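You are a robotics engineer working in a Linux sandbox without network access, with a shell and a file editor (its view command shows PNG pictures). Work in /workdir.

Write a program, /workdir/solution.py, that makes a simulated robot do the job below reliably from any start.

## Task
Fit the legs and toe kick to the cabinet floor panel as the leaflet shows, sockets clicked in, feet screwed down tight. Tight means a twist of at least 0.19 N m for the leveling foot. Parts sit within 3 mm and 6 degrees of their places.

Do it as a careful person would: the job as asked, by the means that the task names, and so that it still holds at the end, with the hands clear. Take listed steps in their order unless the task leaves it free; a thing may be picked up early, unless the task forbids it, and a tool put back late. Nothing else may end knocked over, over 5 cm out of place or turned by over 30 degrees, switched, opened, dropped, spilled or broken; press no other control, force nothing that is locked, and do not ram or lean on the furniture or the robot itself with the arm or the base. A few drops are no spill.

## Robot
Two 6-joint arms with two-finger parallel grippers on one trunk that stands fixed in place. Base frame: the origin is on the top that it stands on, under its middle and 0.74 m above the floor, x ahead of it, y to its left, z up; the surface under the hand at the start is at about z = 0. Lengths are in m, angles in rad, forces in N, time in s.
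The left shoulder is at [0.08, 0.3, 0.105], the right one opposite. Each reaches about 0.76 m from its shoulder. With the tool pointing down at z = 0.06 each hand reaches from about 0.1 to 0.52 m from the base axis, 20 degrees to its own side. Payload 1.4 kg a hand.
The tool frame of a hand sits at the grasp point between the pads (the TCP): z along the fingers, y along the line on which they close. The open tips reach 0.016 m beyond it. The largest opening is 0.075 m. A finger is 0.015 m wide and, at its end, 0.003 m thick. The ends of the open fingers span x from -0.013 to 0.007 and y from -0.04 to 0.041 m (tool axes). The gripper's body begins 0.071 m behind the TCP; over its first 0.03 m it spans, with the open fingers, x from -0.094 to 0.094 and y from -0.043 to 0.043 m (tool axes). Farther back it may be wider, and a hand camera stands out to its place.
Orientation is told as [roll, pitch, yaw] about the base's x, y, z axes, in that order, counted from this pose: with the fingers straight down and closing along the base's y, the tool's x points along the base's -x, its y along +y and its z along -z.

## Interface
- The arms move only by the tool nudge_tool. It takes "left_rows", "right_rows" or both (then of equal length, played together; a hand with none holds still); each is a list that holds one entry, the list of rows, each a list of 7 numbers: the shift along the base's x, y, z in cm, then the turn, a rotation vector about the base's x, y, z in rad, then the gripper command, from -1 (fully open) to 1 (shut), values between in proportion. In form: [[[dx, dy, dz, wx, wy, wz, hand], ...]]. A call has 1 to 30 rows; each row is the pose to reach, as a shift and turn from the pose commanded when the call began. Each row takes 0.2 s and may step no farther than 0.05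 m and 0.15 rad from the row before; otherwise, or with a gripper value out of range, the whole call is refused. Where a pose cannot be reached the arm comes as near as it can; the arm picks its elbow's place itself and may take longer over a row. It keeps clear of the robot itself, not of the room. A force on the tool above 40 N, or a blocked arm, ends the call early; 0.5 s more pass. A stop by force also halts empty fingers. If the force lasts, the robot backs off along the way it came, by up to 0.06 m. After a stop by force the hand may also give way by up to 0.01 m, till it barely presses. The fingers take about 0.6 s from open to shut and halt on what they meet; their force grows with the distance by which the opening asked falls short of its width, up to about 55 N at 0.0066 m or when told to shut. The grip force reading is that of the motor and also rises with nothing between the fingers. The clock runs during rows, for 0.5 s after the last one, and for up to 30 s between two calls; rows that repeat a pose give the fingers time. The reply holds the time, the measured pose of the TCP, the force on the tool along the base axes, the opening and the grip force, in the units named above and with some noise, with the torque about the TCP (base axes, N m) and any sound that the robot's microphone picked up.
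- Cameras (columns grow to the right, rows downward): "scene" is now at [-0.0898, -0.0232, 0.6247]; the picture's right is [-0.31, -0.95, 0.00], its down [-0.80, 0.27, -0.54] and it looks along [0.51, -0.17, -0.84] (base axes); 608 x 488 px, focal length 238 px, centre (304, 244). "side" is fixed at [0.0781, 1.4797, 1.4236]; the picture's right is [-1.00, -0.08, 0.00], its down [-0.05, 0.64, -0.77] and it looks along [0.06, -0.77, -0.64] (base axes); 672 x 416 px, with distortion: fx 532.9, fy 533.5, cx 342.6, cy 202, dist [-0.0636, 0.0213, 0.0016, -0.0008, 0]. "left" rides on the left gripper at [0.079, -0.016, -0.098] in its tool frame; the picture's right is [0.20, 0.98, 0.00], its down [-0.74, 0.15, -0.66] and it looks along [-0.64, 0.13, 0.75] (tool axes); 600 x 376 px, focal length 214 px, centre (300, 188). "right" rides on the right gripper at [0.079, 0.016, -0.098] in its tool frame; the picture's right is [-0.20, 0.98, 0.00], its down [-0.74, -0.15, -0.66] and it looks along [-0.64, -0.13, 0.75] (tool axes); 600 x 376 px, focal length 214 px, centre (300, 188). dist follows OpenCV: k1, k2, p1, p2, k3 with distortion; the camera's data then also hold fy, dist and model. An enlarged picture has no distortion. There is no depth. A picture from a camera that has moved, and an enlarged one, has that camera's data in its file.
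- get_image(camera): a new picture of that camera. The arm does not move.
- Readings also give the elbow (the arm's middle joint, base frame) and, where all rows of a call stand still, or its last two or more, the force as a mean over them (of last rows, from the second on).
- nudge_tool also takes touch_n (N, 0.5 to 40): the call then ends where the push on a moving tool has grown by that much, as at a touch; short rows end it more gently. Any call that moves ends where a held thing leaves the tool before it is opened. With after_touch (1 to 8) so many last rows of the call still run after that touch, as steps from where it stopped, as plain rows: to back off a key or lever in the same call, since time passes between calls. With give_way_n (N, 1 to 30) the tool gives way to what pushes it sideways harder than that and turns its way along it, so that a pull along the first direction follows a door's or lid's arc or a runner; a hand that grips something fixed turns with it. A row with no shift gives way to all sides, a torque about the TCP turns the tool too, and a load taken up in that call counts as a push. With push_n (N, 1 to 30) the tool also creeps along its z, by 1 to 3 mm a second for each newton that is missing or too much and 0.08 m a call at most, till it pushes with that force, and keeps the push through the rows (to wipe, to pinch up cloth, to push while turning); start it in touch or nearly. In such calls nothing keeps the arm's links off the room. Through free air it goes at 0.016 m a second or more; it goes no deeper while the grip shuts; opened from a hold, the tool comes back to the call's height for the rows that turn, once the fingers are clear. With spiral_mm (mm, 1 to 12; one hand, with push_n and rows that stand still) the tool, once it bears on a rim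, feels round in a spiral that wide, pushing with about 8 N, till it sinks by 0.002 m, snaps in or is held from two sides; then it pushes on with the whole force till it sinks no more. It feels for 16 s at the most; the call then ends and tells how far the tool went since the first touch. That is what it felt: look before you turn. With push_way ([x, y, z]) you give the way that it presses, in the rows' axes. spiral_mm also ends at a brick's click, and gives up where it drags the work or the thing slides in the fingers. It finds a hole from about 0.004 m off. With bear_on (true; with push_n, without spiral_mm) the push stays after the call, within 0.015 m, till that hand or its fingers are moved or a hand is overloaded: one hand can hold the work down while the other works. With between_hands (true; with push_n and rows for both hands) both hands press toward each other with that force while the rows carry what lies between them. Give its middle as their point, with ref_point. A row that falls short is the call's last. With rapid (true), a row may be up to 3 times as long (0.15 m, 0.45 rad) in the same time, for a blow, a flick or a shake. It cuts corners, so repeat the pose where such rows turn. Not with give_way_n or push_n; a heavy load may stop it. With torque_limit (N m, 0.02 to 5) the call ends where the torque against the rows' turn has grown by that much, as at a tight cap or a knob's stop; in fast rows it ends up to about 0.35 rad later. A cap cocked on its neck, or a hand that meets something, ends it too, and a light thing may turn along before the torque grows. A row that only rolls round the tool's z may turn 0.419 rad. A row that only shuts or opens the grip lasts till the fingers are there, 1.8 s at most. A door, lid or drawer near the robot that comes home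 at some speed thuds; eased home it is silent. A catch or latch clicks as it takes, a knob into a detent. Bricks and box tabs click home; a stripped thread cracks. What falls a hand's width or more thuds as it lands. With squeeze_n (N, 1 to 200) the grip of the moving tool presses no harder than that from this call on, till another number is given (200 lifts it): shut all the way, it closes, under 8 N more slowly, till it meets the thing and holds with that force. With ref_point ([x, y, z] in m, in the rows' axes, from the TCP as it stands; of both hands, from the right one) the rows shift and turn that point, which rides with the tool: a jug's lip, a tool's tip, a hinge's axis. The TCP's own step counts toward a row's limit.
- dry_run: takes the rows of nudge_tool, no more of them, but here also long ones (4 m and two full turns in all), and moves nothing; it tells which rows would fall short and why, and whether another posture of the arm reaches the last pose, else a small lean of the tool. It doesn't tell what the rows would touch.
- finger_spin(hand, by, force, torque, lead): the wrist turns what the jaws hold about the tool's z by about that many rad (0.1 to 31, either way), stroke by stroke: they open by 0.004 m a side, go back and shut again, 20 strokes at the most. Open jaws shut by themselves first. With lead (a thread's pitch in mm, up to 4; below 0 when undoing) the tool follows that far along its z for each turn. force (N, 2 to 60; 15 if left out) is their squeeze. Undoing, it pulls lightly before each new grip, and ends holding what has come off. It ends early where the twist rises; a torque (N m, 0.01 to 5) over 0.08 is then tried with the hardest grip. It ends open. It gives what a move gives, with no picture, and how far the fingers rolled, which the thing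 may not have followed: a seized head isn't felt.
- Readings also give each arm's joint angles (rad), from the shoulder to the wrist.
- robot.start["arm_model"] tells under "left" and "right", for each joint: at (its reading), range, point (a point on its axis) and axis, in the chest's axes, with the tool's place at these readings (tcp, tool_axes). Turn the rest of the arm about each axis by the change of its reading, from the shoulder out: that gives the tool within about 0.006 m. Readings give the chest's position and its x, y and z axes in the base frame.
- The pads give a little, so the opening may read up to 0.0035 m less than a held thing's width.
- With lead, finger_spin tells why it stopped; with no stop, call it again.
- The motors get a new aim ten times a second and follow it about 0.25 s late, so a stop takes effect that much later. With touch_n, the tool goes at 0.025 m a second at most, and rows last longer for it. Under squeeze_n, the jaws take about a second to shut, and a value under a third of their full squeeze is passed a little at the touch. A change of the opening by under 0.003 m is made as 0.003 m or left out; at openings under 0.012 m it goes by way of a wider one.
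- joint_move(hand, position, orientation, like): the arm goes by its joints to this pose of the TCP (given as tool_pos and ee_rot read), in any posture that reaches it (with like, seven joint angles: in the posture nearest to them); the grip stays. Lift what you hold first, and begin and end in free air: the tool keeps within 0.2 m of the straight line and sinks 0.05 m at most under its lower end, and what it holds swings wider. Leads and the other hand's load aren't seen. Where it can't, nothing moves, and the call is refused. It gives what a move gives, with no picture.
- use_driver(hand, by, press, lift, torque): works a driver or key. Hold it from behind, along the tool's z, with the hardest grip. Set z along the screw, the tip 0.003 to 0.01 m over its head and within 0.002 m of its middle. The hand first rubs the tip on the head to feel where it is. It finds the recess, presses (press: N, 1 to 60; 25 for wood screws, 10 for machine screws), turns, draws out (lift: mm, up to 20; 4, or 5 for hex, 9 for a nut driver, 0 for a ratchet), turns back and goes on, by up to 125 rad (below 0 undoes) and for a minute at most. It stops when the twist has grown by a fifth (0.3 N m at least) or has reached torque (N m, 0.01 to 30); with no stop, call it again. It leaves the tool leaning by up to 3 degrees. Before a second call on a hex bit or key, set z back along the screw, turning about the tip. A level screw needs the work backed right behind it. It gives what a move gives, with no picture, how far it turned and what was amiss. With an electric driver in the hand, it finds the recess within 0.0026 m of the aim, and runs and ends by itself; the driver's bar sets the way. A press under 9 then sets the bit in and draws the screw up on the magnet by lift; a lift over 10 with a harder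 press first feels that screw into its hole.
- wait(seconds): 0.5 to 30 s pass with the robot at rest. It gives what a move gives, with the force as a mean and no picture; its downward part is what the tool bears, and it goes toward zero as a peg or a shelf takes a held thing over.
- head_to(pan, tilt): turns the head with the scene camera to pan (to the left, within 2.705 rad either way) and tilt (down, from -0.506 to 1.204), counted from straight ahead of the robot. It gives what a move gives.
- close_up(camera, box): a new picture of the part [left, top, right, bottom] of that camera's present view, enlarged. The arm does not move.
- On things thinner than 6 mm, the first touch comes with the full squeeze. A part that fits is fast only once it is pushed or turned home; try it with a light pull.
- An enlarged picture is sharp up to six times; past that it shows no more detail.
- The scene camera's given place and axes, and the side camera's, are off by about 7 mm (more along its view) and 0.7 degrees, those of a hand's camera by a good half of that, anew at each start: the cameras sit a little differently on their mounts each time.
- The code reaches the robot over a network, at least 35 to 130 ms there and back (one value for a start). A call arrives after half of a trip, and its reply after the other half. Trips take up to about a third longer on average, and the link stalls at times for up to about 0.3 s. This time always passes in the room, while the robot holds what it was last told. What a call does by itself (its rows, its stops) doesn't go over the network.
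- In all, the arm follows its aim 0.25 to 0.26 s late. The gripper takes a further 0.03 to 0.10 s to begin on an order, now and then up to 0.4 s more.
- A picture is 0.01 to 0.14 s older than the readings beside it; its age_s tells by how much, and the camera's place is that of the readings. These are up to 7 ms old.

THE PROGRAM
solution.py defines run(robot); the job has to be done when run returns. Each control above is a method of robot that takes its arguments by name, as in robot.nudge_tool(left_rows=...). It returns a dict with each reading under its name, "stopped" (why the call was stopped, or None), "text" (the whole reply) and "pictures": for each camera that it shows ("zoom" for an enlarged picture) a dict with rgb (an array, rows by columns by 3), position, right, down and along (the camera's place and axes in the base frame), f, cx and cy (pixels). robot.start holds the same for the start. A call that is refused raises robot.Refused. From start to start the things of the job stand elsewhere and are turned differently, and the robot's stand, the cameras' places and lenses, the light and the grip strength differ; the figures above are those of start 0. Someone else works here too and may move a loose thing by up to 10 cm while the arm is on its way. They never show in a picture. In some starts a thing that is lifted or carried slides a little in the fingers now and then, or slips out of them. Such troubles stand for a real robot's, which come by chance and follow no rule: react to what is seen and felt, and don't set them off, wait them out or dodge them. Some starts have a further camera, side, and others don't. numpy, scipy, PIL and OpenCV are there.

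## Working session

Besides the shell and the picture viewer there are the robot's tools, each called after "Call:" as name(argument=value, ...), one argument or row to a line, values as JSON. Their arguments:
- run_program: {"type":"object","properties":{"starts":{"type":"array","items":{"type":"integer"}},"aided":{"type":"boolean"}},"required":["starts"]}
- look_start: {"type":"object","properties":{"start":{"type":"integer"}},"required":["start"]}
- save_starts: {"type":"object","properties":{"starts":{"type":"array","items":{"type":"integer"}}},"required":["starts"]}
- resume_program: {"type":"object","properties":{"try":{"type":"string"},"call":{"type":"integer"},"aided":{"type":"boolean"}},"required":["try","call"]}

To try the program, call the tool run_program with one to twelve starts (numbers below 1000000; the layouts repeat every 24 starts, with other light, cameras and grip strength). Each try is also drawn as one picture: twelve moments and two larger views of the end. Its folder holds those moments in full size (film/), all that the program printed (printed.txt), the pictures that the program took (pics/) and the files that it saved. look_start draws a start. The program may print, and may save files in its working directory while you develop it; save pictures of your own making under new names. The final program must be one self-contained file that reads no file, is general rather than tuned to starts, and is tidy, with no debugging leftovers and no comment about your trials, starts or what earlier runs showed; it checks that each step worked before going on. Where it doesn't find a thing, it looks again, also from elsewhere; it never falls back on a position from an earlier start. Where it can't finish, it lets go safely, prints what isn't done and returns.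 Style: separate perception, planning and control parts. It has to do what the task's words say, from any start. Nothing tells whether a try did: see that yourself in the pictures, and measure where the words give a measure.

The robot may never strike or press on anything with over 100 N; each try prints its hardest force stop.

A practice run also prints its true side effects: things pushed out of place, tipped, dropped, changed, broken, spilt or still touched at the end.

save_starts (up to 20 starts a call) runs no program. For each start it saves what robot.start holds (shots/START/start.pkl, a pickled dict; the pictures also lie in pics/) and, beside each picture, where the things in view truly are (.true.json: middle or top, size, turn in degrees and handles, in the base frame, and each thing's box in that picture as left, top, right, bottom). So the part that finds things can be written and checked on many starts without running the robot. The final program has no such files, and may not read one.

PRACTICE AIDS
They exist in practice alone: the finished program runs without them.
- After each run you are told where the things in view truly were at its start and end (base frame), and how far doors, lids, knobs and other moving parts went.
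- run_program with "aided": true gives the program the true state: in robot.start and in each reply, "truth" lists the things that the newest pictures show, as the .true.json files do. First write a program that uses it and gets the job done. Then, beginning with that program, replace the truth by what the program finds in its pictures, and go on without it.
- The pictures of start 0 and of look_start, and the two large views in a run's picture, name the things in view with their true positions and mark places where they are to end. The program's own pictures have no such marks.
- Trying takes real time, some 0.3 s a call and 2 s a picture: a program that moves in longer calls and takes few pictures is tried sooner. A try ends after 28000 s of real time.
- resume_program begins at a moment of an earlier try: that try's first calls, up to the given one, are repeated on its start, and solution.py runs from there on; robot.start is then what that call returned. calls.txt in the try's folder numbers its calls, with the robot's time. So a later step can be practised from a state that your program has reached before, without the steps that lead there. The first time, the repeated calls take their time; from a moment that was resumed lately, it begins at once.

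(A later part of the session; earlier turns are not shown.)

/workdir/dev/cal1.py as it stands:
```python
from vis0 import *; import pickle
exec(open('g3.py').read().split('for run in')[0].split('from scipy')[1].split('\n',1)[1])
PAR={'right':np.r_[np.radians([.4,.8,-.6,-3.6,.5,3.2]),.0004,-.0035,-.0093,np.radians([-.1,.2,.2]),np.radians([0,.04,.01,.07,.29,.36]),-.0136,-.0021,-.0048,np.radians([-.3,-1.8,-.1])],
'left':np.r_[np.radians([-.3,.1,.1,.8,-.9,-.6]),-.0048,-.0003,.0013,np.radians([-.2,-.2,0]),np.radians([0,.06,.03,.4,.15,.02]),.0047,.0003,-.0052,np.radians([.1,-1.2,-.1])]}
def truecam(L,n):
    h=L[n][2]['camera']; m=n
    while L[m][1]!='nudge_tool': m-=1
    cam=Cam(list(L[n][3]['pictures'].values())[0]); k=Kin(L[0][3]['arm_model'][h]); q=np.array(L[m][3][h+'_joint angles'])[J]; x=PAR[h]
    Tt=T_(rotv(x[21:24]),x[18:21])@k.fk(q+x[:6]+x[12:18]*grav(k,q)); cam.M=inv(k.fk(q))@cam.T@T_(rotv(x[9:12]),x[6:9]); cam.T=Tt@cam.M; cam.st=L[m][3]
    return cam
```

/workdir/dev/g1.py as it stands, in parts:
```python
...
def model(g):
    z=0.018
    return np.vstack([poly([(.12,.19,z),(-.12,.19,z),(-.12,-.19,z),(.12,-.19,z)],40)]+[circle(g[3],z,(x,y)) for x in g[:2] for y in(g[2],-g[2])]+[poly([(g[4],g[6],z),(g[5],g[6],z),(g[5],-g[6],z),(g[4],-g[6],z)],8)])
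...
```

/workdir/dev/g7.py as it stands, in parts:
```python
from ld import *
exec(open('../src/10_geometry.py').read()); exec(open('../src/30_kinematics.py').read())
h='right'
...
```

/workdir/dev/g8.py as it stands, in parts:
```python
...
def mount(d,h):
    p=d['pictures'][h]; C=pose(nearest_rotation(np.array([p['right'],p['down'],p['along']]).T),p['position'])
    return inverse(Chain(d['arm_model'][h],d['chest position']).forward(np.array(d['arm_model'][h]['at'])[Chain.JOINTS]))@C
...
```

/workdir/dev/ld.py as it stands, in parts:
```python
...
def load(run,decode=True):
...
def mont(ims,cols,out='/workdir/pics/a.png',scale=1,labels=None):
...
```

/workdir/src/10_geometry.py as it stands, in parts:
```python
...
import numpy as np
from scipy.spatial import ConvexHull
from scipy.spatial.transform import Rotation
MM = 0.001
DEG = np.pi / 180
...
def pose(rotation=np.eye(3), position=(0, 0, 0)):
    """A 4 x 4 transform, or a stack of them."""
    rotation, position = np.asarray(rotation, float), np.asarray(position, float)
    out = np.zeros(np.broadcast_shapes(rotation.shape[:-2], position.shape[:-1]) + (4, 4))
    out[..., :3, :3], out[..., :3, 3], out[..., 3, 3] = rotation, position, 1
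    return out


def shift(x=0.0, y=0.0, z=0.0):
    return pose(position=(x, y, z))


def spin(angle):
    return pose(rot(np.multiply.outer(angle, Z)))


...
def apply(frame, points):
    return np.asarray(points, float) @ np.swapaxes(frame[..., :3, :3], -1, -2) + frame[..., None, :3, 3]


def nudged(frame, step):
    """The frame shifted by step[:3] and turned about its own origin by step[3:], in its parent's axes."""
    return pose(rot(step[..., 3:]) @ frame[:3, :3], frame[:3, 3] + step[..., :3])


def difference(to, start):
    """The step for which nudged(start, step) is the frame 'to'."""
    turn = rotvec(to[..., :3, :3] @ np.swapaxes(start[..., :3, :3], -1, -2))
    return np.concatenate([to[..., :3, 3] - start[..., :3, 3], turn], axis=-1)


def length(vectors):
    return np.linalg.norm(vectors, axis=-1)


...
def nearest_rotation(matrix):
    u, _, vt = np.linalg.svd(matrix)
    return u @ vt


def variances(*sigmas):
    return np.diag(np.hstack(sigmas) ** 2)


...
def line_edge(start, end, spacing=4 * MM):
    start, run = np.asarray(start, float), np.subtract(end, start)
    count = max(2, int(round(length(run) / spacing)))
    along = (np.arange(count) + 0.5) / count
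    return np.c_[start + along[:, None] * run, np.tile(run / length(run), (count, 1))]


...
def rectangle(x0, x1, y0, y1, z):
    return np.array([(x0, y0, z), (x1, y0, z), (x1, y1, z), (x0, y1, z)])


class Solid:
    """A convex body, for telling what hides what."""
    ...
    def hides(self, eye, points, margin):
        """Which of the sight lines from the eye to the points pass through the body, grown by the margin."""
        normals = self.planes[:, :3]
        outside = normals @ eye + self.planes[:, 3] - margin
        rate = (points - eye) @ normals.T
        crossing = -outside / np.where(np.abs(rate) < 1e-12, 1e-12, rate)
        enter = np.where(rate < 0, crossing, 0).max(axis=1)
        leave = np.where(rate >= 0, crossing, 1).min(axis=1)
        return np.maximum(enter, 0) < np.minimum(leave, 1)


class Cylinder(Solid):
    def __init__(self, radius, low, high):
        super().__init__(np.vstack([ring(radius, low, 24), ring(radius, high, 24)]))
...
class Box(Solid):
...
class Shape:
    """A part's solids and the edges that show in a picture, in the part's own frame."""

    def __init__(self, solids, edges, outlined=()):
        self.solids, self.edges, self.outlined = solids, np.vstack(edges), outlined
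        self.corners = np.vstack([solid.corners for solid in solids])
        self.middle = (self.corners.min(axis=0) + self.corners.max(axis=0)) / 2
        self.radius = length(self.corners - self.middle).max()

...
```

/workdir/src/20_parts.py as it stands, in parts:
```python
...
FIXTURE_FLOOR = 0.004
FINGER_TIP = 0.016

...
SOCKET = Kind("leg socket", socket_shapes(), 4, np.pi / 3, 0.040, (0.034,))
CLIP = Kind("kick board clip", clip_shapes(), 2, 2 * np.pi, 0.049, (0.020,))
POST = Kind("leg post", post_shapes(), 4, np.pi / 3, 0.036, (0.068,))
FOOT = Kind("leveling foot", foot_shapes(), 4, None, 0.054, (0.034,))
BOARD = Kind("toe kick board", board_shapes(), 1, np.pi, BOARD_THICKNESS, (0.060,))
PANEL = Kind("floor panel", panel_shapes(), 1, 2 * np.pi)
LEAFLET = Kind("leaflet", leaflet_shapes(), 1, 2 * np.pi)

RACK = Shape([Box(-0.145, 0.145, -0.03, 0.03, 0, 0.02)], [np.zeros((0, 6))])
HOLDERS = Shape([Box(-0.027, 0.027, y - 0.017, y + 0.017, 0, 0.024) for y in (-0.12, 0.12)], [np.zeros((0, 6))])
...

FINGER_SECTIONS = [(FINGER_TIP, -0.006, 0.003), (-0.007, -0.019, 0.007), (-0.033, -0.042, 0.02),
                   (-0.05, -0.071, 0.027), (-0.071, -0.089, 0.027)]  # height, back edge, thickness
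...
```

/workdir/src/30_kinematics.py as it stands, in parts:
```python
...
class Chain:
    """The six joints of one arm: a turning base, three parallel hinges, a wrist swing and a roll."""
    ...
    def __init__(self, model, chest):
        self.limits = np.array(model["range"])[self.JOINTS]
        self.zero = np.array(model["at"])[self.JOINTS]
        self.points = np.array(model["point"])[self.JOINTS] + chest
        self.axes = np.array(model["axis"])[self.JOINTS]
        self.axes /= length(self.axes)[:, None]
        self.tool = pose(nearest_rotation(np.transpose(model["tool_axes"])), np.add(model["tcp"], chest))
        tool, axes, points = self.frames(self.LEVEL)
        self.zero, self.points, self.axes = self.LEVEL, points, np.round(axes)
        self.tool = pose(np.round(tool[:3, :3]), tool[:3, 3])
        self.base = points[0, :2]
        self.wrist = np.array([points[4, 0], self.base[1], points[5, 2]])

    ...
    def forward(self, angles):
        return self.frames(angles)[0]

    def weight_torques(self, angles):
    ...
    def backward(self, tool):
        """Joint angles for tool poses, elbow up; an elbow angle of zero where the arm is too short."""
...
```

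```bash
cd /workdir; cat dev/logw.py dev/ld.py; cat dev/e4.py; ls runs/005_start1 runs/006_start1 runs/008_start1; cat dev/g8.py
```

```text
import pickle, time, cv2
class Logged:
    def __init__(s,robot):
        s.r=robot; s.start=robot.start; s.Refused=robot.Refused; s.n=0
        s.f=open('log.pkl','wb'); s.dump('start',{},robot.start,0)
    def dump(s,name,kw,r,dt):
        d=dict(r); d['pictures']={c:{k:(v if k!='rgb' else cv2.imencode('.png',v)[1]) for k,v in p.items()} for c,p in (r.get('pictures') or {}).items()}
        pickle.dump((s.n,name,kw,d,dt),s.f); s.f.flush()
    def __getattr__(s,name):
        def f(**kw):
            t=time.time(); s.n+=1; r=getattr(s.r,name)(**kw); s.dump(name,kw,r,time.time()-t); s.last=r; return r
        return f
import pickle, cv2, numpy as np, glob
np.set_printoptions(precision=4,suppress=True,linewidth=160)
def load(run,decode=True):
    out=[]; f=open(glob.glob(f'/workdir/runs/{run}/log.pkl')[0],'rb')
    while True:
        try: e=pickle.load(f)
        except Exception: break
        if decode:
            for p in e[3]['pictures'].values(): p['rgb']=cv2.imdecode(p['rgb'],1)
        out.append(e)
    return out
def mont(ims,cols,out='/workdir/pics/a.png',scale=1,labels=None):
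    ims=[cv2.resize(i,None,fx=scale,fy=scale,interpolation=cv2.INTER_AREA if scale<1 else cv2.INTER_CUBIC) for i in ims]
    ims=[i if i.ndim==3 else np.dstack([i]*3) for i in ims]
    h=max(i.shape[0] for i in ims); w=max(i.shape[1] for i in ims)
    W=np.zeros((h*((len(ims)+cols-1)//cols),w*cols,3),np.uint8)
    for j,i in enumerate(ims):
        W[j//cols*h:j//cols*h+i.shape[0],j%cols*w:j%cols*w+i.shape[1]]=i
        if labels: cv2.putText(W,str(labels[j]),(j%cols*w+3,j//cols*h+14),0,0.5,(255,255,0),1)
    cv2.imwrite(out,W[...,::-1])
def run(robot):
    robot=Logged(robot); S=dict(robot.start); out=open('out.txt','w')
    np.set_printoptions(precision=1,suppress=True,linewidth=170)
    h='right'; ch=Chain(S['arm_model'][h],S['chest position'])
    def meas(): return pose(Rotation.from_euler('xyz',S[h+'_ee_rot']).as_matrix()@TOOL_DOWN,S[h+'_tool_pos'])
    cmd=[meas()]
    def play(Ts,tag,goal=None,**kw):
        d=difference(np.array(Ts),cmd[0]); d[:,:3]*=100
        q0=ch.backward(meas())
        r=robot.nudge_tool(**{h+'_rows':[np.c_[d,np.full(len(d),-1.)].tolist()]},**kw); S.update(r); cmd[0]=Ts[-1]
        g=cmd[0] if goal is None else goal
        print(tag,'%.1f'%r['t'],'err mm',1e3*difference(meas(),g)[:3],'q err',1e3*(ch.backward(meas())-ch.backward(g)),np.array(r[h+'_contact_force']),r['stopped'] or '',file=out,flush=True)
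    def goq(T,tag):
        a,b=ch.backward(cmd[0]),ch.backward(T); n=int(np.abs(b-a).max()/0.07)+2
        play(list(ch.forward(np.linspace(a,b,n+1)[1:])),tag)
    P=lambda x,y,z,yaw=0,t=0: pose(rot(Z*yaw*DEG)@rot(-Y*t*DEG)@TOOL_DOWN,(x,y,z))
    goq(P(.17,-.53,.19,-60,20),'up'); goq(P(.3,-.3,.19,0,20),'over'); T=P(.33,-.15,.08,20); goq(T,'there')

    B=np.array([.003,.011,.010,.010,.005,.004]); rng=np.random.default_rng(0)
    def servo(G,n=4,hold=1):
        qg=ch.backward(G); prev=None; errs=[]
        for i in range(n):
            q=ch.backward(meas()); dq=qg-q; e=ch.backward(cmd[0])-q
            s=np.sign(dq)*(abs(dq)>.0012)
            lead=s*B
            if prev is not None:
                lead=np.where((s==prev)&(s*e>s*lead),e,lead)
                lead=np.where((s==-prev),lead*0.8,lead)
            prev=s
            c=np.where(s==0,q+0.5*e,qg+lead)
            play([ch.forward(c)]*hold,'',G) if 0 else quiet([ch.forward(c)]*hold)
            errs.append(1e3*difference(meas(),G)[:3])
        print('servo',*errs,1e3*(ch.backward(meas())-qg),file=out,flush=True)
    def quiet(Ts):
        d=difference(np.array(Ts),cmd[0]); d[:,:3]*=100
        S.update(robot.nudge_tool(**{h+'_rows':[np.c_[d,np.full(len(d),-1.)].tolist()]})); cmd[0]=Ts[-1]
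    for hold in (1,3):
      for i in range(7):
        servo(shift(*(rng.normal(size=3)*[2,2,2]*MM))@T,hold=hold)
      servo(shift(z=-.015)@T,hold=hold); servo(shift(z=-.03)@T,hold=hold)
    play([shift(z=-.005*i)@cmd[0] for i in range(1,11)],'touch',touch_n=5); print(S['text'],file=out)
    cmd[0]=meas(); play([cmd[0]],'stay'); play([shift(z=.02)@cmd[0]],'up'); play([shift(z=-.015)@cmd[0]],'down')
    play([cmd[0]]*10,'push',push_n=25); print(S['text'],file=out)
    cmd[0]=meas(); play([cmd[0]],'stay'); play([shift(z=.02)@cmd[0]],'up');play([shift(z=-.01)@cmd[0]],'down')
runs/005_start1:
calls.txt
film.png
log.pkl
printed.txt
solution.py

runs/006_start1:
calls.txt
film
film.png
log.pkl
pics
printed.txt
solution.py

runs/008_start1:
calls.txt
film
film.png
log.pkl
out.txt
pics
printed.txt
solution.py
from ld import *; import pickle, glob
for f in sorted(glob.glob('../src/[1-4]*.py')): exec(open(f).read())
from scipy.optimize import least_squares
import cal1
D=[]
def mount(d,h):
    p=d['pictures'][h]; C=pose(nearest_rotation(np.array([p['right'],p['down'],p['along']]).T),p['position'])
    return inverse(Chain(d['arm_model'][h],d['chest position']).forward(np.array(d['arm_model'][h]['at'])[Chain.JOINTS]))@C
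for s in range(24):
    d=pickle.load(open(f'../shots/{s}/start.pkl','rb'))
    for h in HANDS: D.append(dict(pics=[(Picture.of(d['pictures'][h]),d[h+'_width'])],M=mount(d,h),h=h,s=s))
print(np.mean([e['M'] for e in D if e['h']=='left'],0),np.std([e['M'] for e in D if e['h']=='left'],0).max())
L={e[0]:e for e in load('006_start1')}
D[3]['pics']+=[(Picture.of(L[n][3]['pictures']['zoom']),w) for n,w in((40,.0751),(43,.056),(46,.038),(49,.0191))]
V=np.array(FINGER_OUTLINE)
def edges(V,w,eye):
    out=[]
    for s in(-1,1):
        o=V*(1,s,1)+(0,s*w/2,0)
        for i,(a,b) in enumerate(zip(o,o[1:])):
            if i<2 and s*(eye[1]-s*w/2)>-0.004: continue
            n=[14,4,12,22][i]; out.append(np.c_[np.linspace(a,b,n+2)[1:-1],np.tile((b-a)/length(b-a),(n,1))])
    return np.vstack(out)
SP=variances([3*MM]*3,[.4*DEG]*3)
for it in range(4):
    for e in D:
        pic,w=e['pics'][0]; E=edges(V,w,e['M'][:3,3]); E[:,:3]-=e['M'][:3,3]
        sh=Shape([Box(1,1.1,1,1.1,1,1.1)],[E]); G=pose(e['M'][:3,:3].T)
        m=EdgeFit(pic,sh).best(G,SP); e['G']=G; e['F']=m.frame; e['q']=m.quality
        e['obs']=[]
        for pic,w in e['pics']:
            E=edges(V,w,e['M'][:3,3]); E[:,:3]-=e['M'][:3,3]; _,px,al=pic.trace(m.frame,E); n,off=pic.crossings(px,al,4); o=off[np.arange(len(px)),abs(off).argmin(1)]
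            e['obs'].append((pic,w,px,n,np.where(np.isfinite(o),o,0),np.isfinite(o)))
    good=[e for e in D if e['q']>0.5]; print(len(good),np.round(np.percentile([e['q'] for e in D],[0,10,50,90]),2))
    x=np.zeros(15+6*len(good)); sig=np.r_[[4*MM]*15,np.tile(np.sqrt(np.diag(SP)),len(good))]
    for i,e in enumerate(good): x[15+6*i:21+6*i]=difference(e['F'],e['G'])/sig[15:21]
    def one(v,y,e):
        return np.concatenate([(((pic.pixels(apply(nudged(e['G'],y*sig[15:21]),edges(V+v.reshape(5,3)*4*MM,w,e['M'][:3,3])[:,:3]-e['M'][:3,3]))-px)*n).sum(1)-o)*ok/.6 for pic,w,px,n,o,ok in e['obs']])
    for k in range(4):
        A=np.eye(len(x)); b=-x.copy(); rs=[]
        for i,e in enumerate(good):
            idx=np.r_[:15,15+6*i:21+6*i]; z=x[idx]; r=one(z[:15],z[15:],e); Jm=np.array([(one((z+d)[:15],(z+d)[15:],e)-r)/1e-3 for d in np.eye(21)*1e-3]).T
            wt=0.3/(1+r**2); A[np.ix_(idx,idx)]+=(Jm.T*wt)@Jm; b[idx]-=Jm.T@(wt*r); rs.append(r)
        x+=np.linalg.solve(A,b)
    V=V+x[:15].reshape(5,3)*4*MM; Y_=x[15:].reshape(-1,6)*sig[15:21]
    print(np.round(V*1e3,1).tolist(),'res',np.median(abs(np.concatenate(rs)))*.6,'mount sd',Y_.std(0)*1e3,Y_.mean(0)*1e3)
print('start1 right',np.round(1e3*difference(D[3]['F'],D[3]['G']),1),'left',np.round(1e3*difference(D[2]['F'],D[2]['G']),1))
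ims=[]
for e in sorted(D,key=lambda e:e['q'])[:5]+D[3:4]:
    pic,w,px,*_=e['obs'][0]; im=cv2.resize(pic.rgb[130:300,150:450],None,fx=2,fy=2)
    for p in (px-(150,130)+.5)*2-.5: cv2.circle(im,tuple(np.round(p).astype(int).tolist()),1,(0,255,0),-1)
    ims.append(im)
mont(ims,3)
```

View /workdir/start0/pics/000_scene.png

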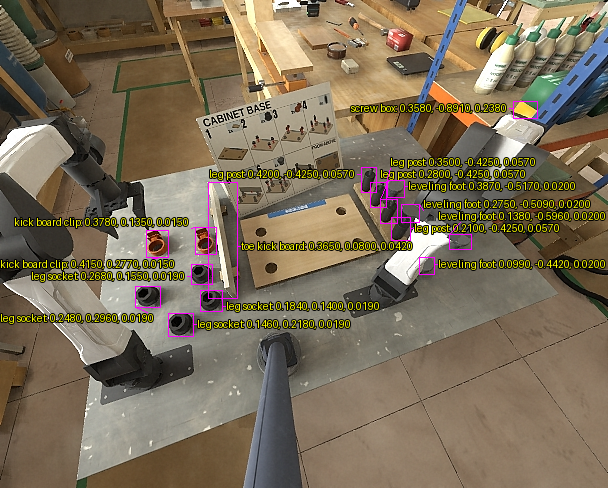

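```bash
cd /workdir/dev; cat > t0.py <<'E'
from ld import *
L=load('006_start1')
for e in L:
    p=e[3]['pictures']
    if p: print(e[0],e[1],e[2],{k:(v['rgb'].shape,round(v['f']),round(v['cx']),round(v['cy'])) for k,v in p.items()})
print(L[0][3].keys()); 
for t in L[0][3]['truth'][:20]: print(t)
ims=[e[3]['pictures'][c]['rgb'] for e in L[1:] for c in e[3]['pictures'] if c in('left','right')]
print(len(ims)); mont(ims[:6],2)
E
python t0.py; cat ../runs/008_start1/out.txt; cat ../tab.py
```

```text
0 start {} {'scene': ((488, 608, 3), 306, 304, 244), 'right': ((376, 600, 3), 214, 300, 188), 'left': ((376, 600, 3), 214, 300, 188)}
2 get_image {'camera': 'left'} {'left': ((376, 600, 3), 214, 300, 188)}
3 close_up {'camera': 'left', 'box': [200, 95, 393, 216]} {'zoom': ((376, 600, 3), 665, 311, 289)}
5 get_image {'camera': 'left'} {'left': ((376, 600, 3), 214, 300, 188)}
6 close_up {'camera': 'left', 'box': [201, 82, 399, 206]} {'zoom': ((376, 600, 3), 648, 300, 321)}
8 get_image {'camera': 'left'} {'left': ((376, 600, 3), 214, 300, 188)}
9 close_up {'camera': 'left', 'box': [216, 64, 398, 178]} {'zoom': ((376, 600, 3), 705, 277, 409)}
12 get_image {'camera': 'left'} {'left': ((376, 600, 3), 214, 300, 188)}
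13 close_up {'camera': 'left', 'box': [147, 74, 338, 194]} {'zoom': ((376, 600, 3), 670, 480, 357)}
14 close_up {'camera': 'left', 'box': [264, 87, 446, 201]} {'zoom': ((376, 600, 3), 705, 119, 333)}
15 close_up {'camera': 'left', 'box': [244, 171, 344, 234]} {'zoom': ((376, 600, 3), 1277, 336, 102)}
18 get_image {'camera': 'left'} {'left': ((376, 600, 3), 214, 300, 188)}
19 close_up {'camera': 'left', 'box': [93, 0, 553, 288]} {'zoom': ((376, 600, 3), 279, 270, 245)}
20 close_up {'camera': 'left', 'box': [179, 109, 386, 239]} {'zoom': ((376, 600, 3), 619, 351, 228)}
23 get_image {'camera': 'right'} {'right': ((376, 600, 3), 214, 300, 188)}
24 close_up {'camera': 'right', 'box': [210, 46, 426, 182]} {'zoom': ((376, 600, 3), 591, 250, 393)}
25 close_up {'camera': 'right', 'box': [305, 50, 560, 210]} {'zoom': ((376, 600, 3), 503, -11, 324)}
28 get_image {'camera': 'right'} {'right': ((376, 600, 3), 214, 300, 188)}
29 close_up {'camera': 'right', 'box': [273, 74, 481, 204]} {'zoom': ((376, 600, 3), 617, 78, 329)}
35 get_image {'camera': 'right'} {'right': ((376, 600, 3), 214, 300, 188)}
36 close_up {'camera': 'right', 'box': [189, 115, 441, 273]} {'zoom': ((376, 600, 3), 509, 264, 174)}
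39 get_image {'camera': 'right'} {'right': ((376, 600, 3), 214, 300, 188)}
40 close_up {'camera': 'right', 'box': [170, 130, 450, 305]} {'zoom': ((376, 600, 3), 458, 279, 125)}
42 get_image {'camera': 'right'} {'right': ((376, 600, 3), 214, 300, 188)}
43 close_up {'camera': 'right', 'box': [170, 130, 450, 305]} {'zoom': ((376, 600, 3), 458, 279, 125)}
45 get_image {'camera': 'right'} {'right': ((376, 600, 3), 214, 300, 188)}
46 close_up {'camera': 'right', 'box': [170, 130, 450, 305]} {'zoom': ((376, 600, 3), 458, 279, 125)}
48 get_image {'camera': 'right'} {'right': ((376, 600, 3), 214, 300, 188)}
49 close_up {'camera': 'right', 'box': [170, 130, 450, 305]} {'zoom': ((376, 600, 3), 458, 279, 125)}
51 get_image {'camera': 'right'} {'right': ((376, 600, 3), 214, 300, 188)}
52 close_up {'camera': 'right', 'box': [170, 130, 450, 305]} {'zoom': ((376, 600, 3), 458, 279, 125)}
56 get_image {'camera': 'right'} {'right': ((376, 600, 3), 214, 300, 188)}
57 close_up {'camera': 'right', 'box': [190, 132, 505, 329]} {'zoom': ((376, 600, 3), 408, 210, 107)}
58 get_image {'camera': 'scene'} {'scene': ((488, 608, 3), 306, 304, 244)}
59 close_up {'camera': 'scene', 'box': [89, 145, 292, 309]} {'zoom': ((488, 608, 3), 909, 642, 295)}
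61 get_image {'camera': 'right'} {'right': ((376, 600, 3), 214, 300, 188)}
62 close_up {'camera': 'right', 'box': [190, 132, 505, 329]} {'zoom': ((376, 600, 3), 408, 210, 107)}
63 get_image {'camera': 'scene'} {'scene': ((488, 608, 3), 306, 304, 244)}
64 close_up {'camera': 'scene', 'box': [89, 145, 292, 309]} {'zoom': ((488, 608, 3), 909, 642, 295)}
66 get_image {'camera': 'right'} {'right': ((376, 600, 3), 214, 300, 188)}
67 close_up {'camera': 'right', 'box': [190, 132, 505, 330]} {'zoom': ((376, 600, 3), 406, 210, 106)}
68 get_image {'camera': 'scene'} {'scene': ((488, 608, 3), 306, 304, 244)}
69 close_up {'camera': 'scene', 'box': [89, 145, 292, 309]} {'zoom': ((488, 608, 3), 909, 642, 295)}
dict_keys(['stopped', 'text', 't', 'left_tool_pos', 'left_ee_rot', 'left_contact_force', 'left_ft_torque', 'left_width', 'left_gripper_force', 'left_joint angles', 'left_elbow', 'right_tool_pos', 'right_ee_rot', 'right_contact_force', 'right_ft_torque', 'right_width', 'right_gripper_force', 'right_joint angles', 'right_elbow', 'chest position', 'chest axes', 'head pan, tilt', 'pictures', 'arm_model'])
up 3.6 err mm [-1.9  2.4 -5.7] q err [ 0.5 11.  10.   9.   2.6 -9. ] [ 1.9  0.6 -2. ] 
over 7.8 err mm [ 3.4 -0.3  0.5] q err [-5.   8.3 -7.3 -5.9 -6.7 -4.7] [ 3.4 -1.6  1.8] 
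there 10.4 err mm [-5.  -3.1  1.5] q err [-2.6 -8.5  8.2 15.9 -4.1 -6.6] [-4.9 -3.8 -1.5] 
servo [-0.6 -0.  -0.6] [ 1.2  0.5 -0.5] [ 0.5 -0.3 -0.6] [ 0.  -0.2 -0.4] [ 0.1  0.2  1.3 -1.2  2.   1.2]
servo [ 0.4 -0.  -0.1] [-1.2 -1.1 -1.4] [-1.1 -0.9 -0.9] [-0.  -0.7 -0.2] [-2.1  2.5 -1.7  3.2 -0.5 -2. ]
servo [ 0.3 -0.9  1.3] [ 0.3  0.6 -0.4] [ 0.3 -0.8 -0.2] [-0.1 -0.1 -0.3] [-0.2  1.5 -0.5  1.  -0.3 -0.2]
servo [-0.4  0.2 -1.5] [-0.3 -0.7 -1. ] [-0.4 -0.2 -0.7] [0.6 0.3 0.6] [-0.5 -4.4  2.1 -4.9 -1.  -0.4]
servo [-0.1 -0.9 -0.1] [ 0.3 -0.2 -0.7] [ 0.6  0.1 -0.2] [ 0.1 -0.4 -0.3] [-1.3  0.6  0.7 -0.2 -0.1  0.8]
servo [-0.3 -0.1  0. ] [-0.1  0.4 -0.1] [-0.7 -0.6 -1.8] [-1.3 -0.  -0.4] [ 1.3  2.2 -0.2  4.9 -1.   1.4]
servo [-1.  -0.1  0.3] [ 1.   0.3 -0.7] [ 0.9 -0.2 -0.8] [-0.1  0.  -1. ] [ 0.1  1.1  2.9 -3.  -0.1  0.2]
servo [-1.7 -1.  -1.7] [-0.8 -0.4 -0.7] [1.3 0.2 0.1] [-0.9 -0.8 -1.1] [-0.2  1.3  3.6  0.3  1.3 -0.1]
servo [0.  0.8 0.7] [-0.6 -0.3 -0.9] [ 1.3 -0.4 -0.1] [-0.9 -0.7 -0.5] [ 0.7  1.3  1.2  2.7  1.3 -4.3]
servo [-0.8  0.2 -1.3] [-0.   0.3  0.4] [0.4 0.1 0.1] [-0.4 -1.  -2.6] [-2.   0.1 10.6 -8.8 -0.3 -1.9]
servo [-0.2 -0.5  0.1] [ 1.  -0.1  0.1] [-0.2 -0.2  0.2] [-0.3 -0.1 -0.7] [-0.5  0.   3.  -2.  -0.1  4.6]
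servo [-1.  -1.2 -2.7] [0.6 0.4 1.5] [-0.2 -0.3  1.4] [ 0.5 -0.1 -0.8] [-1.3  3.9 -1.5 -0.5 -0.3  0.7]
servo [-0.3 -0.8 -0.9] [-0.1  0.1 -0.7] [ 0.1 -0.3 -0.7] [ 0.1 -0.3 -0.7] [-1.3  2.1  0.3 -0.4 -0.3  0.8]
servo [-1.3 -0.3  0.5] [ 2.5  0.7 -0.5] [ 0.4  0.4 -2.5] [-0.7 -0.2 -1.4] [-0.1  4.6  0.8  1.6 -1.  -0.1]
servo [ 0.1  0.5 -1.7] [-0.4 -0.1 -1.2] [-0.4 -0.1 -1.1] [-0.2 -0.5  0.9] [-1.9 -5.1  2.6 -0.7 -1.6 -1.8]
servo [-1.4 -0.6 -0.5] [ 1.1  0.6 -0.3] [-1.2 -0.4 -2.2] [-1.5 -0.5 -0.8] [ 0.3 -0.8  5.3  0.5 -0.6  1.4]
servo [-0.4 -1.2 -0.4] [-0.6 -0.8 -0.3] [-1.2 -0.5 -2.3] [1.4 0.8 1.2] [ -0.7   4.  -10.4   5.1  -1.8  -0.7]
servo [-0.9 -0.7 -1. ] [-0.9 -0.4 -0.1] [-0.1 -0.8 -0.1] [-0.1 -0.7 -0.2] [ 0.2 -0.9  2.  -0.6  4.   0.3]
touch 82.4 err mm [ 0.6  0.1 37.1] q err [ -2.2 -59.2 -76.1 124.1  -3.    0.1] [-0.3 -0.9  0.3] stopped in row 6 (right hand): the force on the tool changed by as much as was asked; the commanded pose now lies on the row's line, as far along as the tool got
t: 82.4
left_tool_pos: [0.3983, 0.2939, 0.1253]
left_ee_rot: [-0.014, 0.007, 0.002]
left_contact_force: [-0.6, 0.2, 0.0]
left_ft_torque: [0.04, -0.01, 0.01]
left_width: 0.0751
left_gripper_force: 0.1
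left_joint angles: [0.01, 0.442, 0.0, 1.285, 1.424, 1.557, 0.01]
left_elbow: [0.1926, 0.2988, 0.344]
right_tool_pos: [0.3313, -0.1496, 0.0367]
right_ee_rot: [-0.002, -0.009, 0.349]
right_contact_force: [-0.3, -0.9, 0.3]
right_ft_torque: [0.01, 0.03, 0.01]
right_width: 0.0751
right_gripper_force: 0.1
right_joint angles: [0.489, 0.353, 0.0, 1.763, 1.018, 1.574, 0.14]
right_elbow: [0.1581, -0.248, 0.3529]
right joints allow a turn about the tool's z of: [1.92, -2.269]
chest position: [-0.0, -0.0001, 0.1051]
chest axes: [[1.0, 0.0, 0.0], [0.0, 1.0, 0.0], [0.0, 0.0, 1.0]]
head pan, tilt: [-0.375, 0.995]
stopped in row 6 (right hand): the force on the tool changed by as much as was asked; the commanded pose now lies on the row's line, as far along as the tool got
stay 83.2 err mm [ 0.1 -0.2  0. ] q err [-0.2  0.1 -0.1  0.2  1.  -0.2] [-1.7  0.1 -0.4] 
up 84.0 err mm [-1.6 -2.5 -6.8] q err [-4.8 20.9  4.1  1.2 -0.6 -1.8] [-3.9 -2.4 -3.5] 
down 84.8 err mm [0.7 0.2 3.3] q err [  0.    5.8 -20.3  21.7   1.    0. ] [1.4 0.6 1.6] 
push 87.3 err mm [ 0.2  0.9 -6.3] q err [ -2.5  -1.2  26.2 -36.3  -9.6  -2.5] [ 2.9  0.1 22.6] 
t: 87.3
left_tool_pos: [0.3983, 0.2939, 0.1253]
left_ee_rot: [-0.014, 0.007, 0.002]
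left_contact_force: [-0.7, 0.1, 0.1]
left_mean force: [0.29, 0.13, 0.02]
left_ft_torque: [0.02, 0.01, 0.01]
left_width: 0.0751
left_gripper_force: 0.1
left_joint angles: [0.01, 0.442, 0.0, 1.285, 1.424, 1.557, 0.01]
left_elbow: [0.1926, 0.2988, 0.344]
right_tool_pos: [0.3315, -0.1487, 0.0354]
right_ee_rot: [0.009, -0.019, 0.349]
right_contact_force: [2.9, 0.1, 22.6]
right_mean force: [2.64, 0.87, 15.86]
right_ft_torque: [-0.15, -0.09, 0.01]
right_width: 0.0748
right_gripper_force: 0.0
right_joint angles: [0.485, 0.344, 0.0, 1.777, 1.0, 1.566, 0.136]
right_elbow: [0.157, -0.2489, 0.3541]
right joints allow a turn about the tool's z of: [1.92, -2.269]
chest position: [-0.0, -0.0001, 0.1051]
chest axes: [[1.0, 0.0, 0.0003], [0.0, 1.0, -0.0001], [-0.0003, 0.0001, 1.0]]
head pan, tilt: [-0.375, 0.995]
stay 88.1 err mm [0. 0. 0.] q err [0. 0. 0. 0. 0. 0.] [ 2.1  1.3 23.5] 
up 88.9 err mm [  0.2  -0.3 -19.7] q err [ -1.   20.3  53.6 -73.9  -0.   -1. ] [-0.6 -1.2 10. ] 
down 89.6 err mm [ 0.   0.  -9.9] q err [  0.   10.8  26.3 -37.    0.    0. ] [ 1.4  0.8 16.9] 
import pickle, json, glob, numpy as np
for s in range(24):
    d=pickle.load(open(f'shots/{s}/start.pkl','rb'))
    p=d['pictures']['scene']
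    print(s,'scene',p['position'],p['along'],p['f'],'dist' in p,'head',d.get('head pan, tilt'),'f hand',d['pictures']['left']['f'],d['pictures']['right']['f'], d['pictures']['left']['rgb'].shape, 'dist' in d['pictures']['left'], 'side' in d['pictures'])
    print('   L',d['left_tool_pos'],'R',d['right_tool_pos'], d['chest position'], d['arm_model']['left']['point'][0],d['arm_model']['right']['point'][0])
    th={}
    for f in glob.glob(f'shots/{s}/pics/*.true.json'):
        for t in json.load(open(f))['things']:
            th[(t['name'],tuple(t['centre']))]=t
    for n in sorted(set(k[0] for k in th)):
        if n in('screw box',): continue
        print('     ',n,[(k[1][0],k[1][1],k[1][2],int(th[k]['yaw'])) for k in sorted(th) if k[0]==n])Traceback (most recent call last):
  File "/workdir/dev/t0.py", line 7, in <module>
    for t in L[0][3]['truth'][:20]: print(t)
             ~~~~~~~^^^^^^^^^
KeyError: 'truth'
```

View /workdir/pics/a.png

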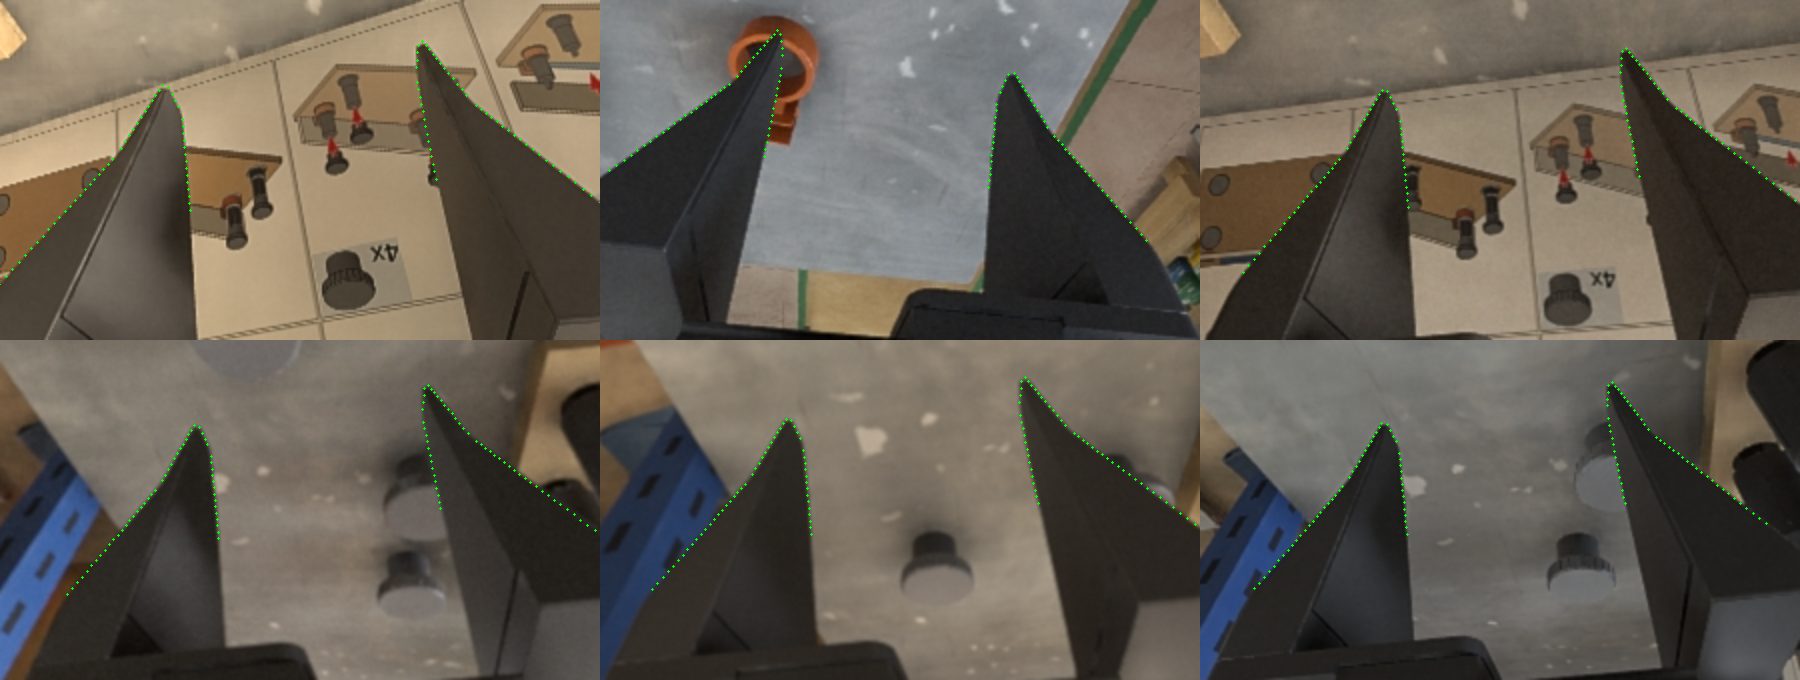

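```bash
cd /workdir; python - <<'E'
import re
p='src/20_parts.py'; s=open(p).read()
a=s.index('FINGER_SECTIONS =')
s=s[:a]+'''FINGER_SECTIONS = [(FINGER_TIP, -0.004, 0.003), (-0.008, -0.029, 0.007), (-0.033, -0.05, 0.017),
                   (-0.05, -0.071, 0.024), (-0.071, -0.089, 0.024)]  # height, back edge, thickness
FINGER_OUTLINE = np.array([(-28.6, 0.7, -9.4), (-5.7, -0.1, 15.1), (5.0, 1.9, 18.8), (5.1, 7.6, -12.3),
                           (5.5, 22.1, -47.6)]) * MM


def finger_shape(side):
    """The finger on the tool's +y or -y side, with the origin on its pad."""
    cuts = [rectangle(back, 0.006, 0, side * thickness, z) for z, back, thickness in FINGER_SECTIONS]
    return Shape([Solid(np.vstack(pair)) for pair in zip(cuts, cuts[1:])])


def finger_edges(opening, eye):
    """The outlines of both fingers as the hand's camera sees them, in the tool's axes about the eye."""
    edges = []
    for side in (-1, 1):
        outline = FINGER_OUTLINE * (1, side, 1) + side * opening / 2 * Y - eye
        outline = outline if side * outline[0, 1] > 4 * MM else outline[2:]
        edges += [line_edge(a, b, 2 * MM) for a, b in zip(outline, outline[1:])]
    return Shape([], edges)


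def hand_spheres(opening):
    """Centres in the tool's frame and radii of spheres that fill the fingers, the gripper's body and the camera."""
    finger = [(0.016, 0.0025, (-0.003, 0.004)), (0.006, 0.003, (-0.011, 0.003)), (-0.004, 0.004, (-0.02, -0.009, 0.002)),
              (-0.017, 0.006, (-0.029, -0.015, 0.0)), (-0.033, 0.0095, (-0.04, -0.022, -0.004)),
              (-0.052, 0.013, (-0.06, -0.034, -0.007))]
    spheres = [(x, side * (opening / 2 + 0.9 * r), z, r) for z, r, xs in finger for x in xs for side in (-1, 1)]
    spheres += [(x, y, -0.087, 0.023) for x in (-0.073, -0.044, -0.015) for y in (-0.027, 0, 0.027)]
    spheres += [(-0.044, 0, z, 0.036) for z in (-0.12, -0.15, -0.18)]
    spheres += [(x, y, z, 0.021) for x, z in ((0.083, -0.105), (0.055, -0.125), (0.02, -0.135)) for y in (-0.014, 0.014)]
    return np.array(spheres)


FINGERS = {side: finger_shape(side) for side in (-1, 1)}
PALM = Shape([Box(-0.094, 0.007, -0.05, 0.05, -0.11, -0.062)])
'''
s=s.replace(", [np.zeros((0, 6))])",")").replace("FINGER_TIP = 0.016","FINGER_TIP = 0.019")
open(p,'w').write(s)
p='src/10_geometry.py'; s=open(p).read()
s=s.replace('''    def __init__(self, solids, edges, outlined=()):
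        self.solids, self.edges, self.outlined = solids, np.vstack(edges), outlined
        self.corners = np.vstack([solid.corners for solid in solids])
''','''    def __init__(self, solids, edges=(), outlined=()):
        self.solids, self.edges, self.outlined = solids, np.vstack([np.zeros((0, 6)), *edges]), outlined
        self.corners = np.vstack([self.edges[:, :3]] + [solid.corners for solid in solids])
''')
s=s.replace('''        return np.maximum(enter, 0) < np.minimum(leave, 1)
''','''        return np.maximum(enter, 0) < np.minimum(leave, 1)

    def distance(self, points):
        return (points @ self.planes[:, :3].T + self.planes[:, 3]).max(axis=-1)
''')
s=s.replace("from scipy.spatial import ConvexHull","from scipy.sparse.csgraph import dijkstra\nfrom scipy.spatial import ConvexHull")
open(p,'w').write(s)
E
cat > src/50_filter.py <<'E'


# ======================================================================================
# Perception: one Kalman filter for the poses of all things and the errors of both arms
# ======================================================================================

STATE_SIZE = 2 * 29 + 6 * sum(kind.count for kind in KINDS)


def lever(arm):
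    """How a step of a frame shows at a point that lies this far from its origin."""
    return np.block([[np.eye(3), np.cross(arm, np.eye(3))], [np.zeros((3, 3)), np.eye(3)]])


def turned(rotation):
    return np.kron(np.eye(2), rotation)


class Belief:
    """A pose, and how it changes with the filter's state."""

    def __init__(self, frame, slope=None):
        self.frame, self.slope = frame, np.zeros((6, STATE_SIZE)) if slope is None else slope

    def __matmul__(self, other):
        frame = self.frame @ other.frame
        slope = lever(frame[:3, 3] - self.frame[:3, 3]) @ self.slope + turned(self.frame[:3, :3]) @ other.slope
        return Belief(frame, slope)

    def inverse(self):
        back = inverse(self.frame)
        return Belief(back, -turned(back[:3, :3]) @ lever(-self.frame[:3, 3]) @ self.slope)


class Unknown:
    """A pose or a vector in the filter's state."""

    def __init__(self, span):
        self.span, self.value = span, None

    def belief(self):
        return Belief(self.value, np.eye(6, STATE_SIZE, self.span.start))

    def move(self, step):
        if self.value is not None:
            self.value = nudged(self.value, step) if self.value.ndim == 2 else self.value + step


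class Filter:
    def __init__(self):
        self.spread, self.unknowns = np.zeros((STATE_SIZE, STATE_SIZE)), []

    def unknown(self, value=None, spread=np.zeros((6, 6))):
        first = self.unknowns[-1].span.stop if self.unknowns else 0
        self.unknowns.append(Unknown(slice(first, first + len(spread))))
        self.reset(self.unknowns[-1], value, spread)
        return self.unknowns[-1]

    def reset(self, unknown, value, spread):
        unknown.value = value
        self.loosen(unknown, spread, keep=0.0)

    def loosen(self, unknown, spread, keep=1.0):
        self.spread[unknown.span] *= keep
        self.spread[:, unknown.span] *= keep
        self.spread[unknown.span, unknown.span] += spread

    def spread_of(self, belief):
        return belief.slope @ self.spread @ belief.slope.T

    def correct(self, predict, match, floor):
        """Takes in a match of the pose that predict() gives; no picture tells it better than the floor."""
        soften = np.linalg.inv(np.eye(6) + match.information @ floor)
        information, pull, moved = soften @ match.information, soften @ match.pull, np.zeros(STATE_SIZE)
        for _ in range(2):
            belief = predict()
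            cross = self.spread @ belief.slope.T
            gain = cross @ np.linalg.inv(np.eye(6) + information @ belief.slope @ cross)
            step = gain @ (pull - information @ (difference(belief.frame, match.frame) - belief.slope @ moved))
            for unknown in self.unknowns:
                unknown.move((step - moved)[unknown.span])
            moved = step
        self.spread -= gain @ information @ cross.T
        self.spread = (self.spread + self.spread.T) / 2


def camera_pose(data):
    return pose(nearest_rotation(np.transpose([data["right"], data["down"], data["along"]])), data["position"])


class ArmModel:
    """Where an arm's tool and camera truly are, given the joint angles that it reads."""

    JITTER = variances([0.5 * MM] * 3, [0.12 * DEG] * 3)

    def __init__(self, hand, start, estimate):
        self.hand, self.estimate = hand, estimate
        self.chain = Chain(start["arm_model"][hand], start["chest position"])
        self.angles, self.opening = self.chain.start, start[hand + "_width"]
        self.stand = shift(*self.chain.base)
        self.read_mount = inverse(self.chain.forward(self.angles)) @ camera_pose(start["pictures"][hand])
        axes = turned(self.read_mount[:3, :3])
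        self.base = estimate.unknown(self.stand, variances([7 * MM] * 3, [1.0 * DEG] * 3))
        self.bends = estimate.unknown(np.zeros(11), variances([0.8 * DEG] * 3, [2.5 * DEG] * 3,
                                                              np.array([0.06, 0.08, 0.35, 0.35, 0.35]) * DEG))
        self.jitter = estimate.unknown(pose(), self.JITTER)
        self.mount = estimate.unknown(self.read_mount, axes @ variances(3 * MM, 3 * MM, 5.5 * MM, [0.3 * DEG] * 3) @ axes.T)

    def read(self, angles):
        """Takes a new reading.  The error that the model leaves out fades and renews as the arm moves."""
        keep = np.exp(-length(angles - self.angles) / 0.5)
        self.angles, self.jitter.value = angles, nudged(pose(), keep * difference(self.jitter.value, pose()))
        self.estimate.loosen(self.jitter, (1 - keep ** 2) * self.JITTER, keep)

    def bend(self, angles):
        return self.bends.value[:6] + np.r_[0, self.bends.value[6:]] * self.chain.weight_torques(angles)

    def frames(self, angles):
        """The true tool poses and joint places for postures as they are read."""
        tools, _, joints = self.chain.frames(angles + self.bend(angles))
        placed = self.base.value @ inverse(self.stand)
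        return placed @ tools @ self.jitter.value, apply(placed, joints)

    def postures(self, tools):
        """The joint angles that are read when the tool is truly at these poses."""
        bent = self.chain.backward(self.stand @ inverse(self.base.value) @ tools @ inverse(self.jitter.value))
        return bent - self.bend(bent - self.bends.value[:6])

    @property
    def frame(self):
        return self.frames(self.angles)[0]

    def belief(self):
        tool, axes, joints = self.chain.frames(self.angles + self.bend(self.angles))
        per_joint = np.c_[np.cross(axes, tool[:3, 3] - joints), axes].T
        arm = Belief(tool)
        arm.slope[:, self.bends.span] = np.c_[per_joint, (per_joint * self.chain.weight_torques(self.angles))[:, 1:]]
        return self.base.belief() @ Belief(inverse(self.stand)) @ arm @ self.jitter.belief()

    def camera(self):
        return self.belief() @ self.mount.belief()


class Thing:
    """One part.  Its pose is kept relative to what carries it: the room, the panel or a hand."""

    def __init__(self, kind, estimate):
        self.kind, self.estimate, self.pose = kind, estimate, estimate.unknown()
        self.parent, self.seat, self.spin_known, self.misses = None, None, False, 0

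    def put(self, parent, frame, spread):
        """Sets the pose in the parent's frame; the spread is given in that frame's axes."""
        self.parent, self.misses = parent, 0
        self.estimate.reset(self.pose, frame, spread)

    def forget(self):
        self.put(None, None, np.zeros((6, 6)))
        self.seat, self.spin_known = None, False

    @property
    def known(self):
        return self.pose.value is not None

    @property
    def shape(self):
        return self.kind.shape if self.spin_known else self.kind.probe

    @property
    def frame(self):
        return self.pose.value if self.parent is None else self.parent.frame @ self.pose.value

    def belief(self):
        return self.pose.belief() if self.parent is None else self.parent.belief() @ self.pose.belief()
E
python - <<'E'
p='/workdir/src/30_kinematics.py'; s=open(p).read()
s=s.replace('''        self.zero = np.array(model["at"])[self.JOINTS]''','''        self.start = self.zero = np.array(model["at"])[self.JOINTS]''')
open(p,'w').write(s)
p='/workdir/src/20_parts.py'; s=open(p).read()
s=s.replace('''2 * np.pi)

RACK''','''2 * np.pi)
KINDS = (PANEL, BOARD, LEAFLET, SOCKET, CLIP, POST, FOOT)

RACK''')
open(p,'w').write(s)
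E
cd dev; cat > t0.py <<'E'
from ld import *
import pickle,glob
for f in sorted(glob.glob('../src/[1-5]*.py')): exec(open(f).read())
L=load('005_start1')
print([ (e[0],e[1]) for e in L][:12])
for e in L[:4]:
  for t in e[3].get('truth',[])[:3]: print(e[0],t)
d=L[0][3]; F=Filter(); A=ArmModel('right',d,F); t=Thing(SOCKET,F); t.put(None,shift(.3,.1,0)@spin(.3),np.eye(6))
pr=lambda: A.camera().inverse()@t.belief()
b=pr(); rng=np.random.default_rng(0); st=rng.normal(size=STATE_SIZE)*1e-4
for u in F.unknowns: u.move(st[u.span])
print(difference(pr().frame,b.frame)*1e4,b.slope@st*1e4)
A.bends.value=rng.normal(size=11)*np.r_[[.03]*6,[.003]*5]; print(A.postures(A.frame)-A.angles, A.chain.limits, A.read_mount)
print({k:v for k,v in d['pictures']['right'].items() if k!='rgb'})
L=load('006_start1')
ims=[e[3]['pictures'][c]['rgb'] for e in L[1:] for c in e[3]['pictures'] if c in('left','right')]
print(len(ims)); mont([ims[i] for i in (0,3,4,5,6,7)],2)
E
python t0.py
```

```text
[(0, 'start'), (1, 'nudge_tool'), (2, 'nudge_tool'), (3, 'get_image'), (4, 'nudge_tool'), (5, 'get_image'), (6, 'nudge_tool'), (7, 'get_image'), (8, 'nudge_tool'), (9, 'get_image'), (10, 'nudge_tool'), (11, 'get_image')]
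0 {'name': 'leg post', 'centre': [0.21, -0.425, 0.057], 'size': [0.036, 0.036, 0.106], 'yaw': -90.0, 'tilt': 0, 'foot_top_z': [0.004, 0.11]}
0 {'name': 'leg post', 'centre': [0.28, -0.425, 0.057], 'size': [0.036, 0.036, 0.106], 'yaw': -90.0, 'tilt': 0, 'foot_top_z': [0.004, 0.11]}
0 {'name': 'leg post', 'centre': [0.35, -0.425, 0.057], 'size': [0.036, 0.036, 0.106], 'yaw': -90.0, 'tilt': 0, 'foot_top_z': [0.004, 0.11]}
1 {'name': 'leg post', 'centre': [0.21, -0.425, 0.057], 'size': [0.036, 0.036, 0.106], 'yaw': -90.0, 'tilt': 0, 'foot_top_z': [0.004, 0.11]}
1 {'name': 'leg post', 'centre': [0.28, -0.425, 0.057], 'size': [0.036, 0.036, 0.106], 'yaw': -90.0, 'tilt': 0, 'foot_top_z': [0.004, 0.11]}
1 {'name': 'leg post', 'centre': [0.35, -0.425, 0.057], 'size': [0.036, 0.036, 0.106], 'yaw': -90.0, 'tilt': 0, 'foot_top_z': [0.004, 0.11]}
2 {'name': 'leg post', 'centre': [0.21, -0.425, 0.057], 'size': [0.036, 0.036, 0.106], 'yaw': -90.0, 'tilt': 0, 'foot_top_z': [0.004, 0.11]}
2 {'name': 'leg post', 'centre': [0.28, -0.425, 0.057], 'size': [0.036, 0.036, 0.106], 'yaw': -90.0, 'tilt': 0, 'foot_top_z': [0.004, 0.11]}
2 {'name': 'leg post', 'centre': [0.35, -0.425, 0.057], 'size': [0.036, 0.036, 0.106], 'yaw': -90.0, 'tilt': 0, 'foot_top_z': [0.004, 0.11]}
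3 {'name': 'leg post', 'centre': [0.21, -0.425, 0.057], 'size': [0.036, 0.036, 0.106], 'yaw': -90.0, 'tilt': 0, 'foot_top_z': [0.004, 0.11]}
3 {'name': 'leg post', 'centre': [0.28, -0.425, 0.057], 'size': [0.036, 0.036, 0.106], 'yaw': -90.0, 'tilt': 0, 'foot_top_z': [0.004, 0.11]}
3 {'name': 'leg post', 'centre': [0.35, -0.425, 0.057], 'size': [0.036, 0.036, 0.106], 'yaw': -90.0, 'tilt': 0, 'foot_top_z': [0.004, 0.11]}
[-1.1751  2.1169 -1.7516  9.4777  4.3098  6.8164] [-1.1748  2.1175 -1.7524  9.4775  4.3097  6.8167]
[ 0.      0.0002 -0.0001 -0.0001  0.      0.    ] [[-2.5831  3.0194]
 [-1.5359  2.0595]
 [ 0.0349  3.0543]
 [-1.5359  1.5359]
 [ 0.0349  3.1067]
 [-2.0595  2.0595]] [[-0.2033 -0.739  -0.6423  0.0784]
 [ 0.9791 -0.1533 -0.1336  0.0158]
 [ 0.0003 -0.656   0.7548 -0.0968]
 [ 0.      0.      0.      1.    ]]
{'position': array([ 0.0824, -0.5222,  0.2187]), 'right': array([ 0.2083,  0.978 , -0.0055]), 'down': array([ 0.7506, -0.1563,  0.642 ]), 'along': array([ 0.627 , -0.1378, -0.7667]), 'f': 213.9, 'cx': 300.0, 'cy': 188.0, 'age_s': 0.023}
16
```

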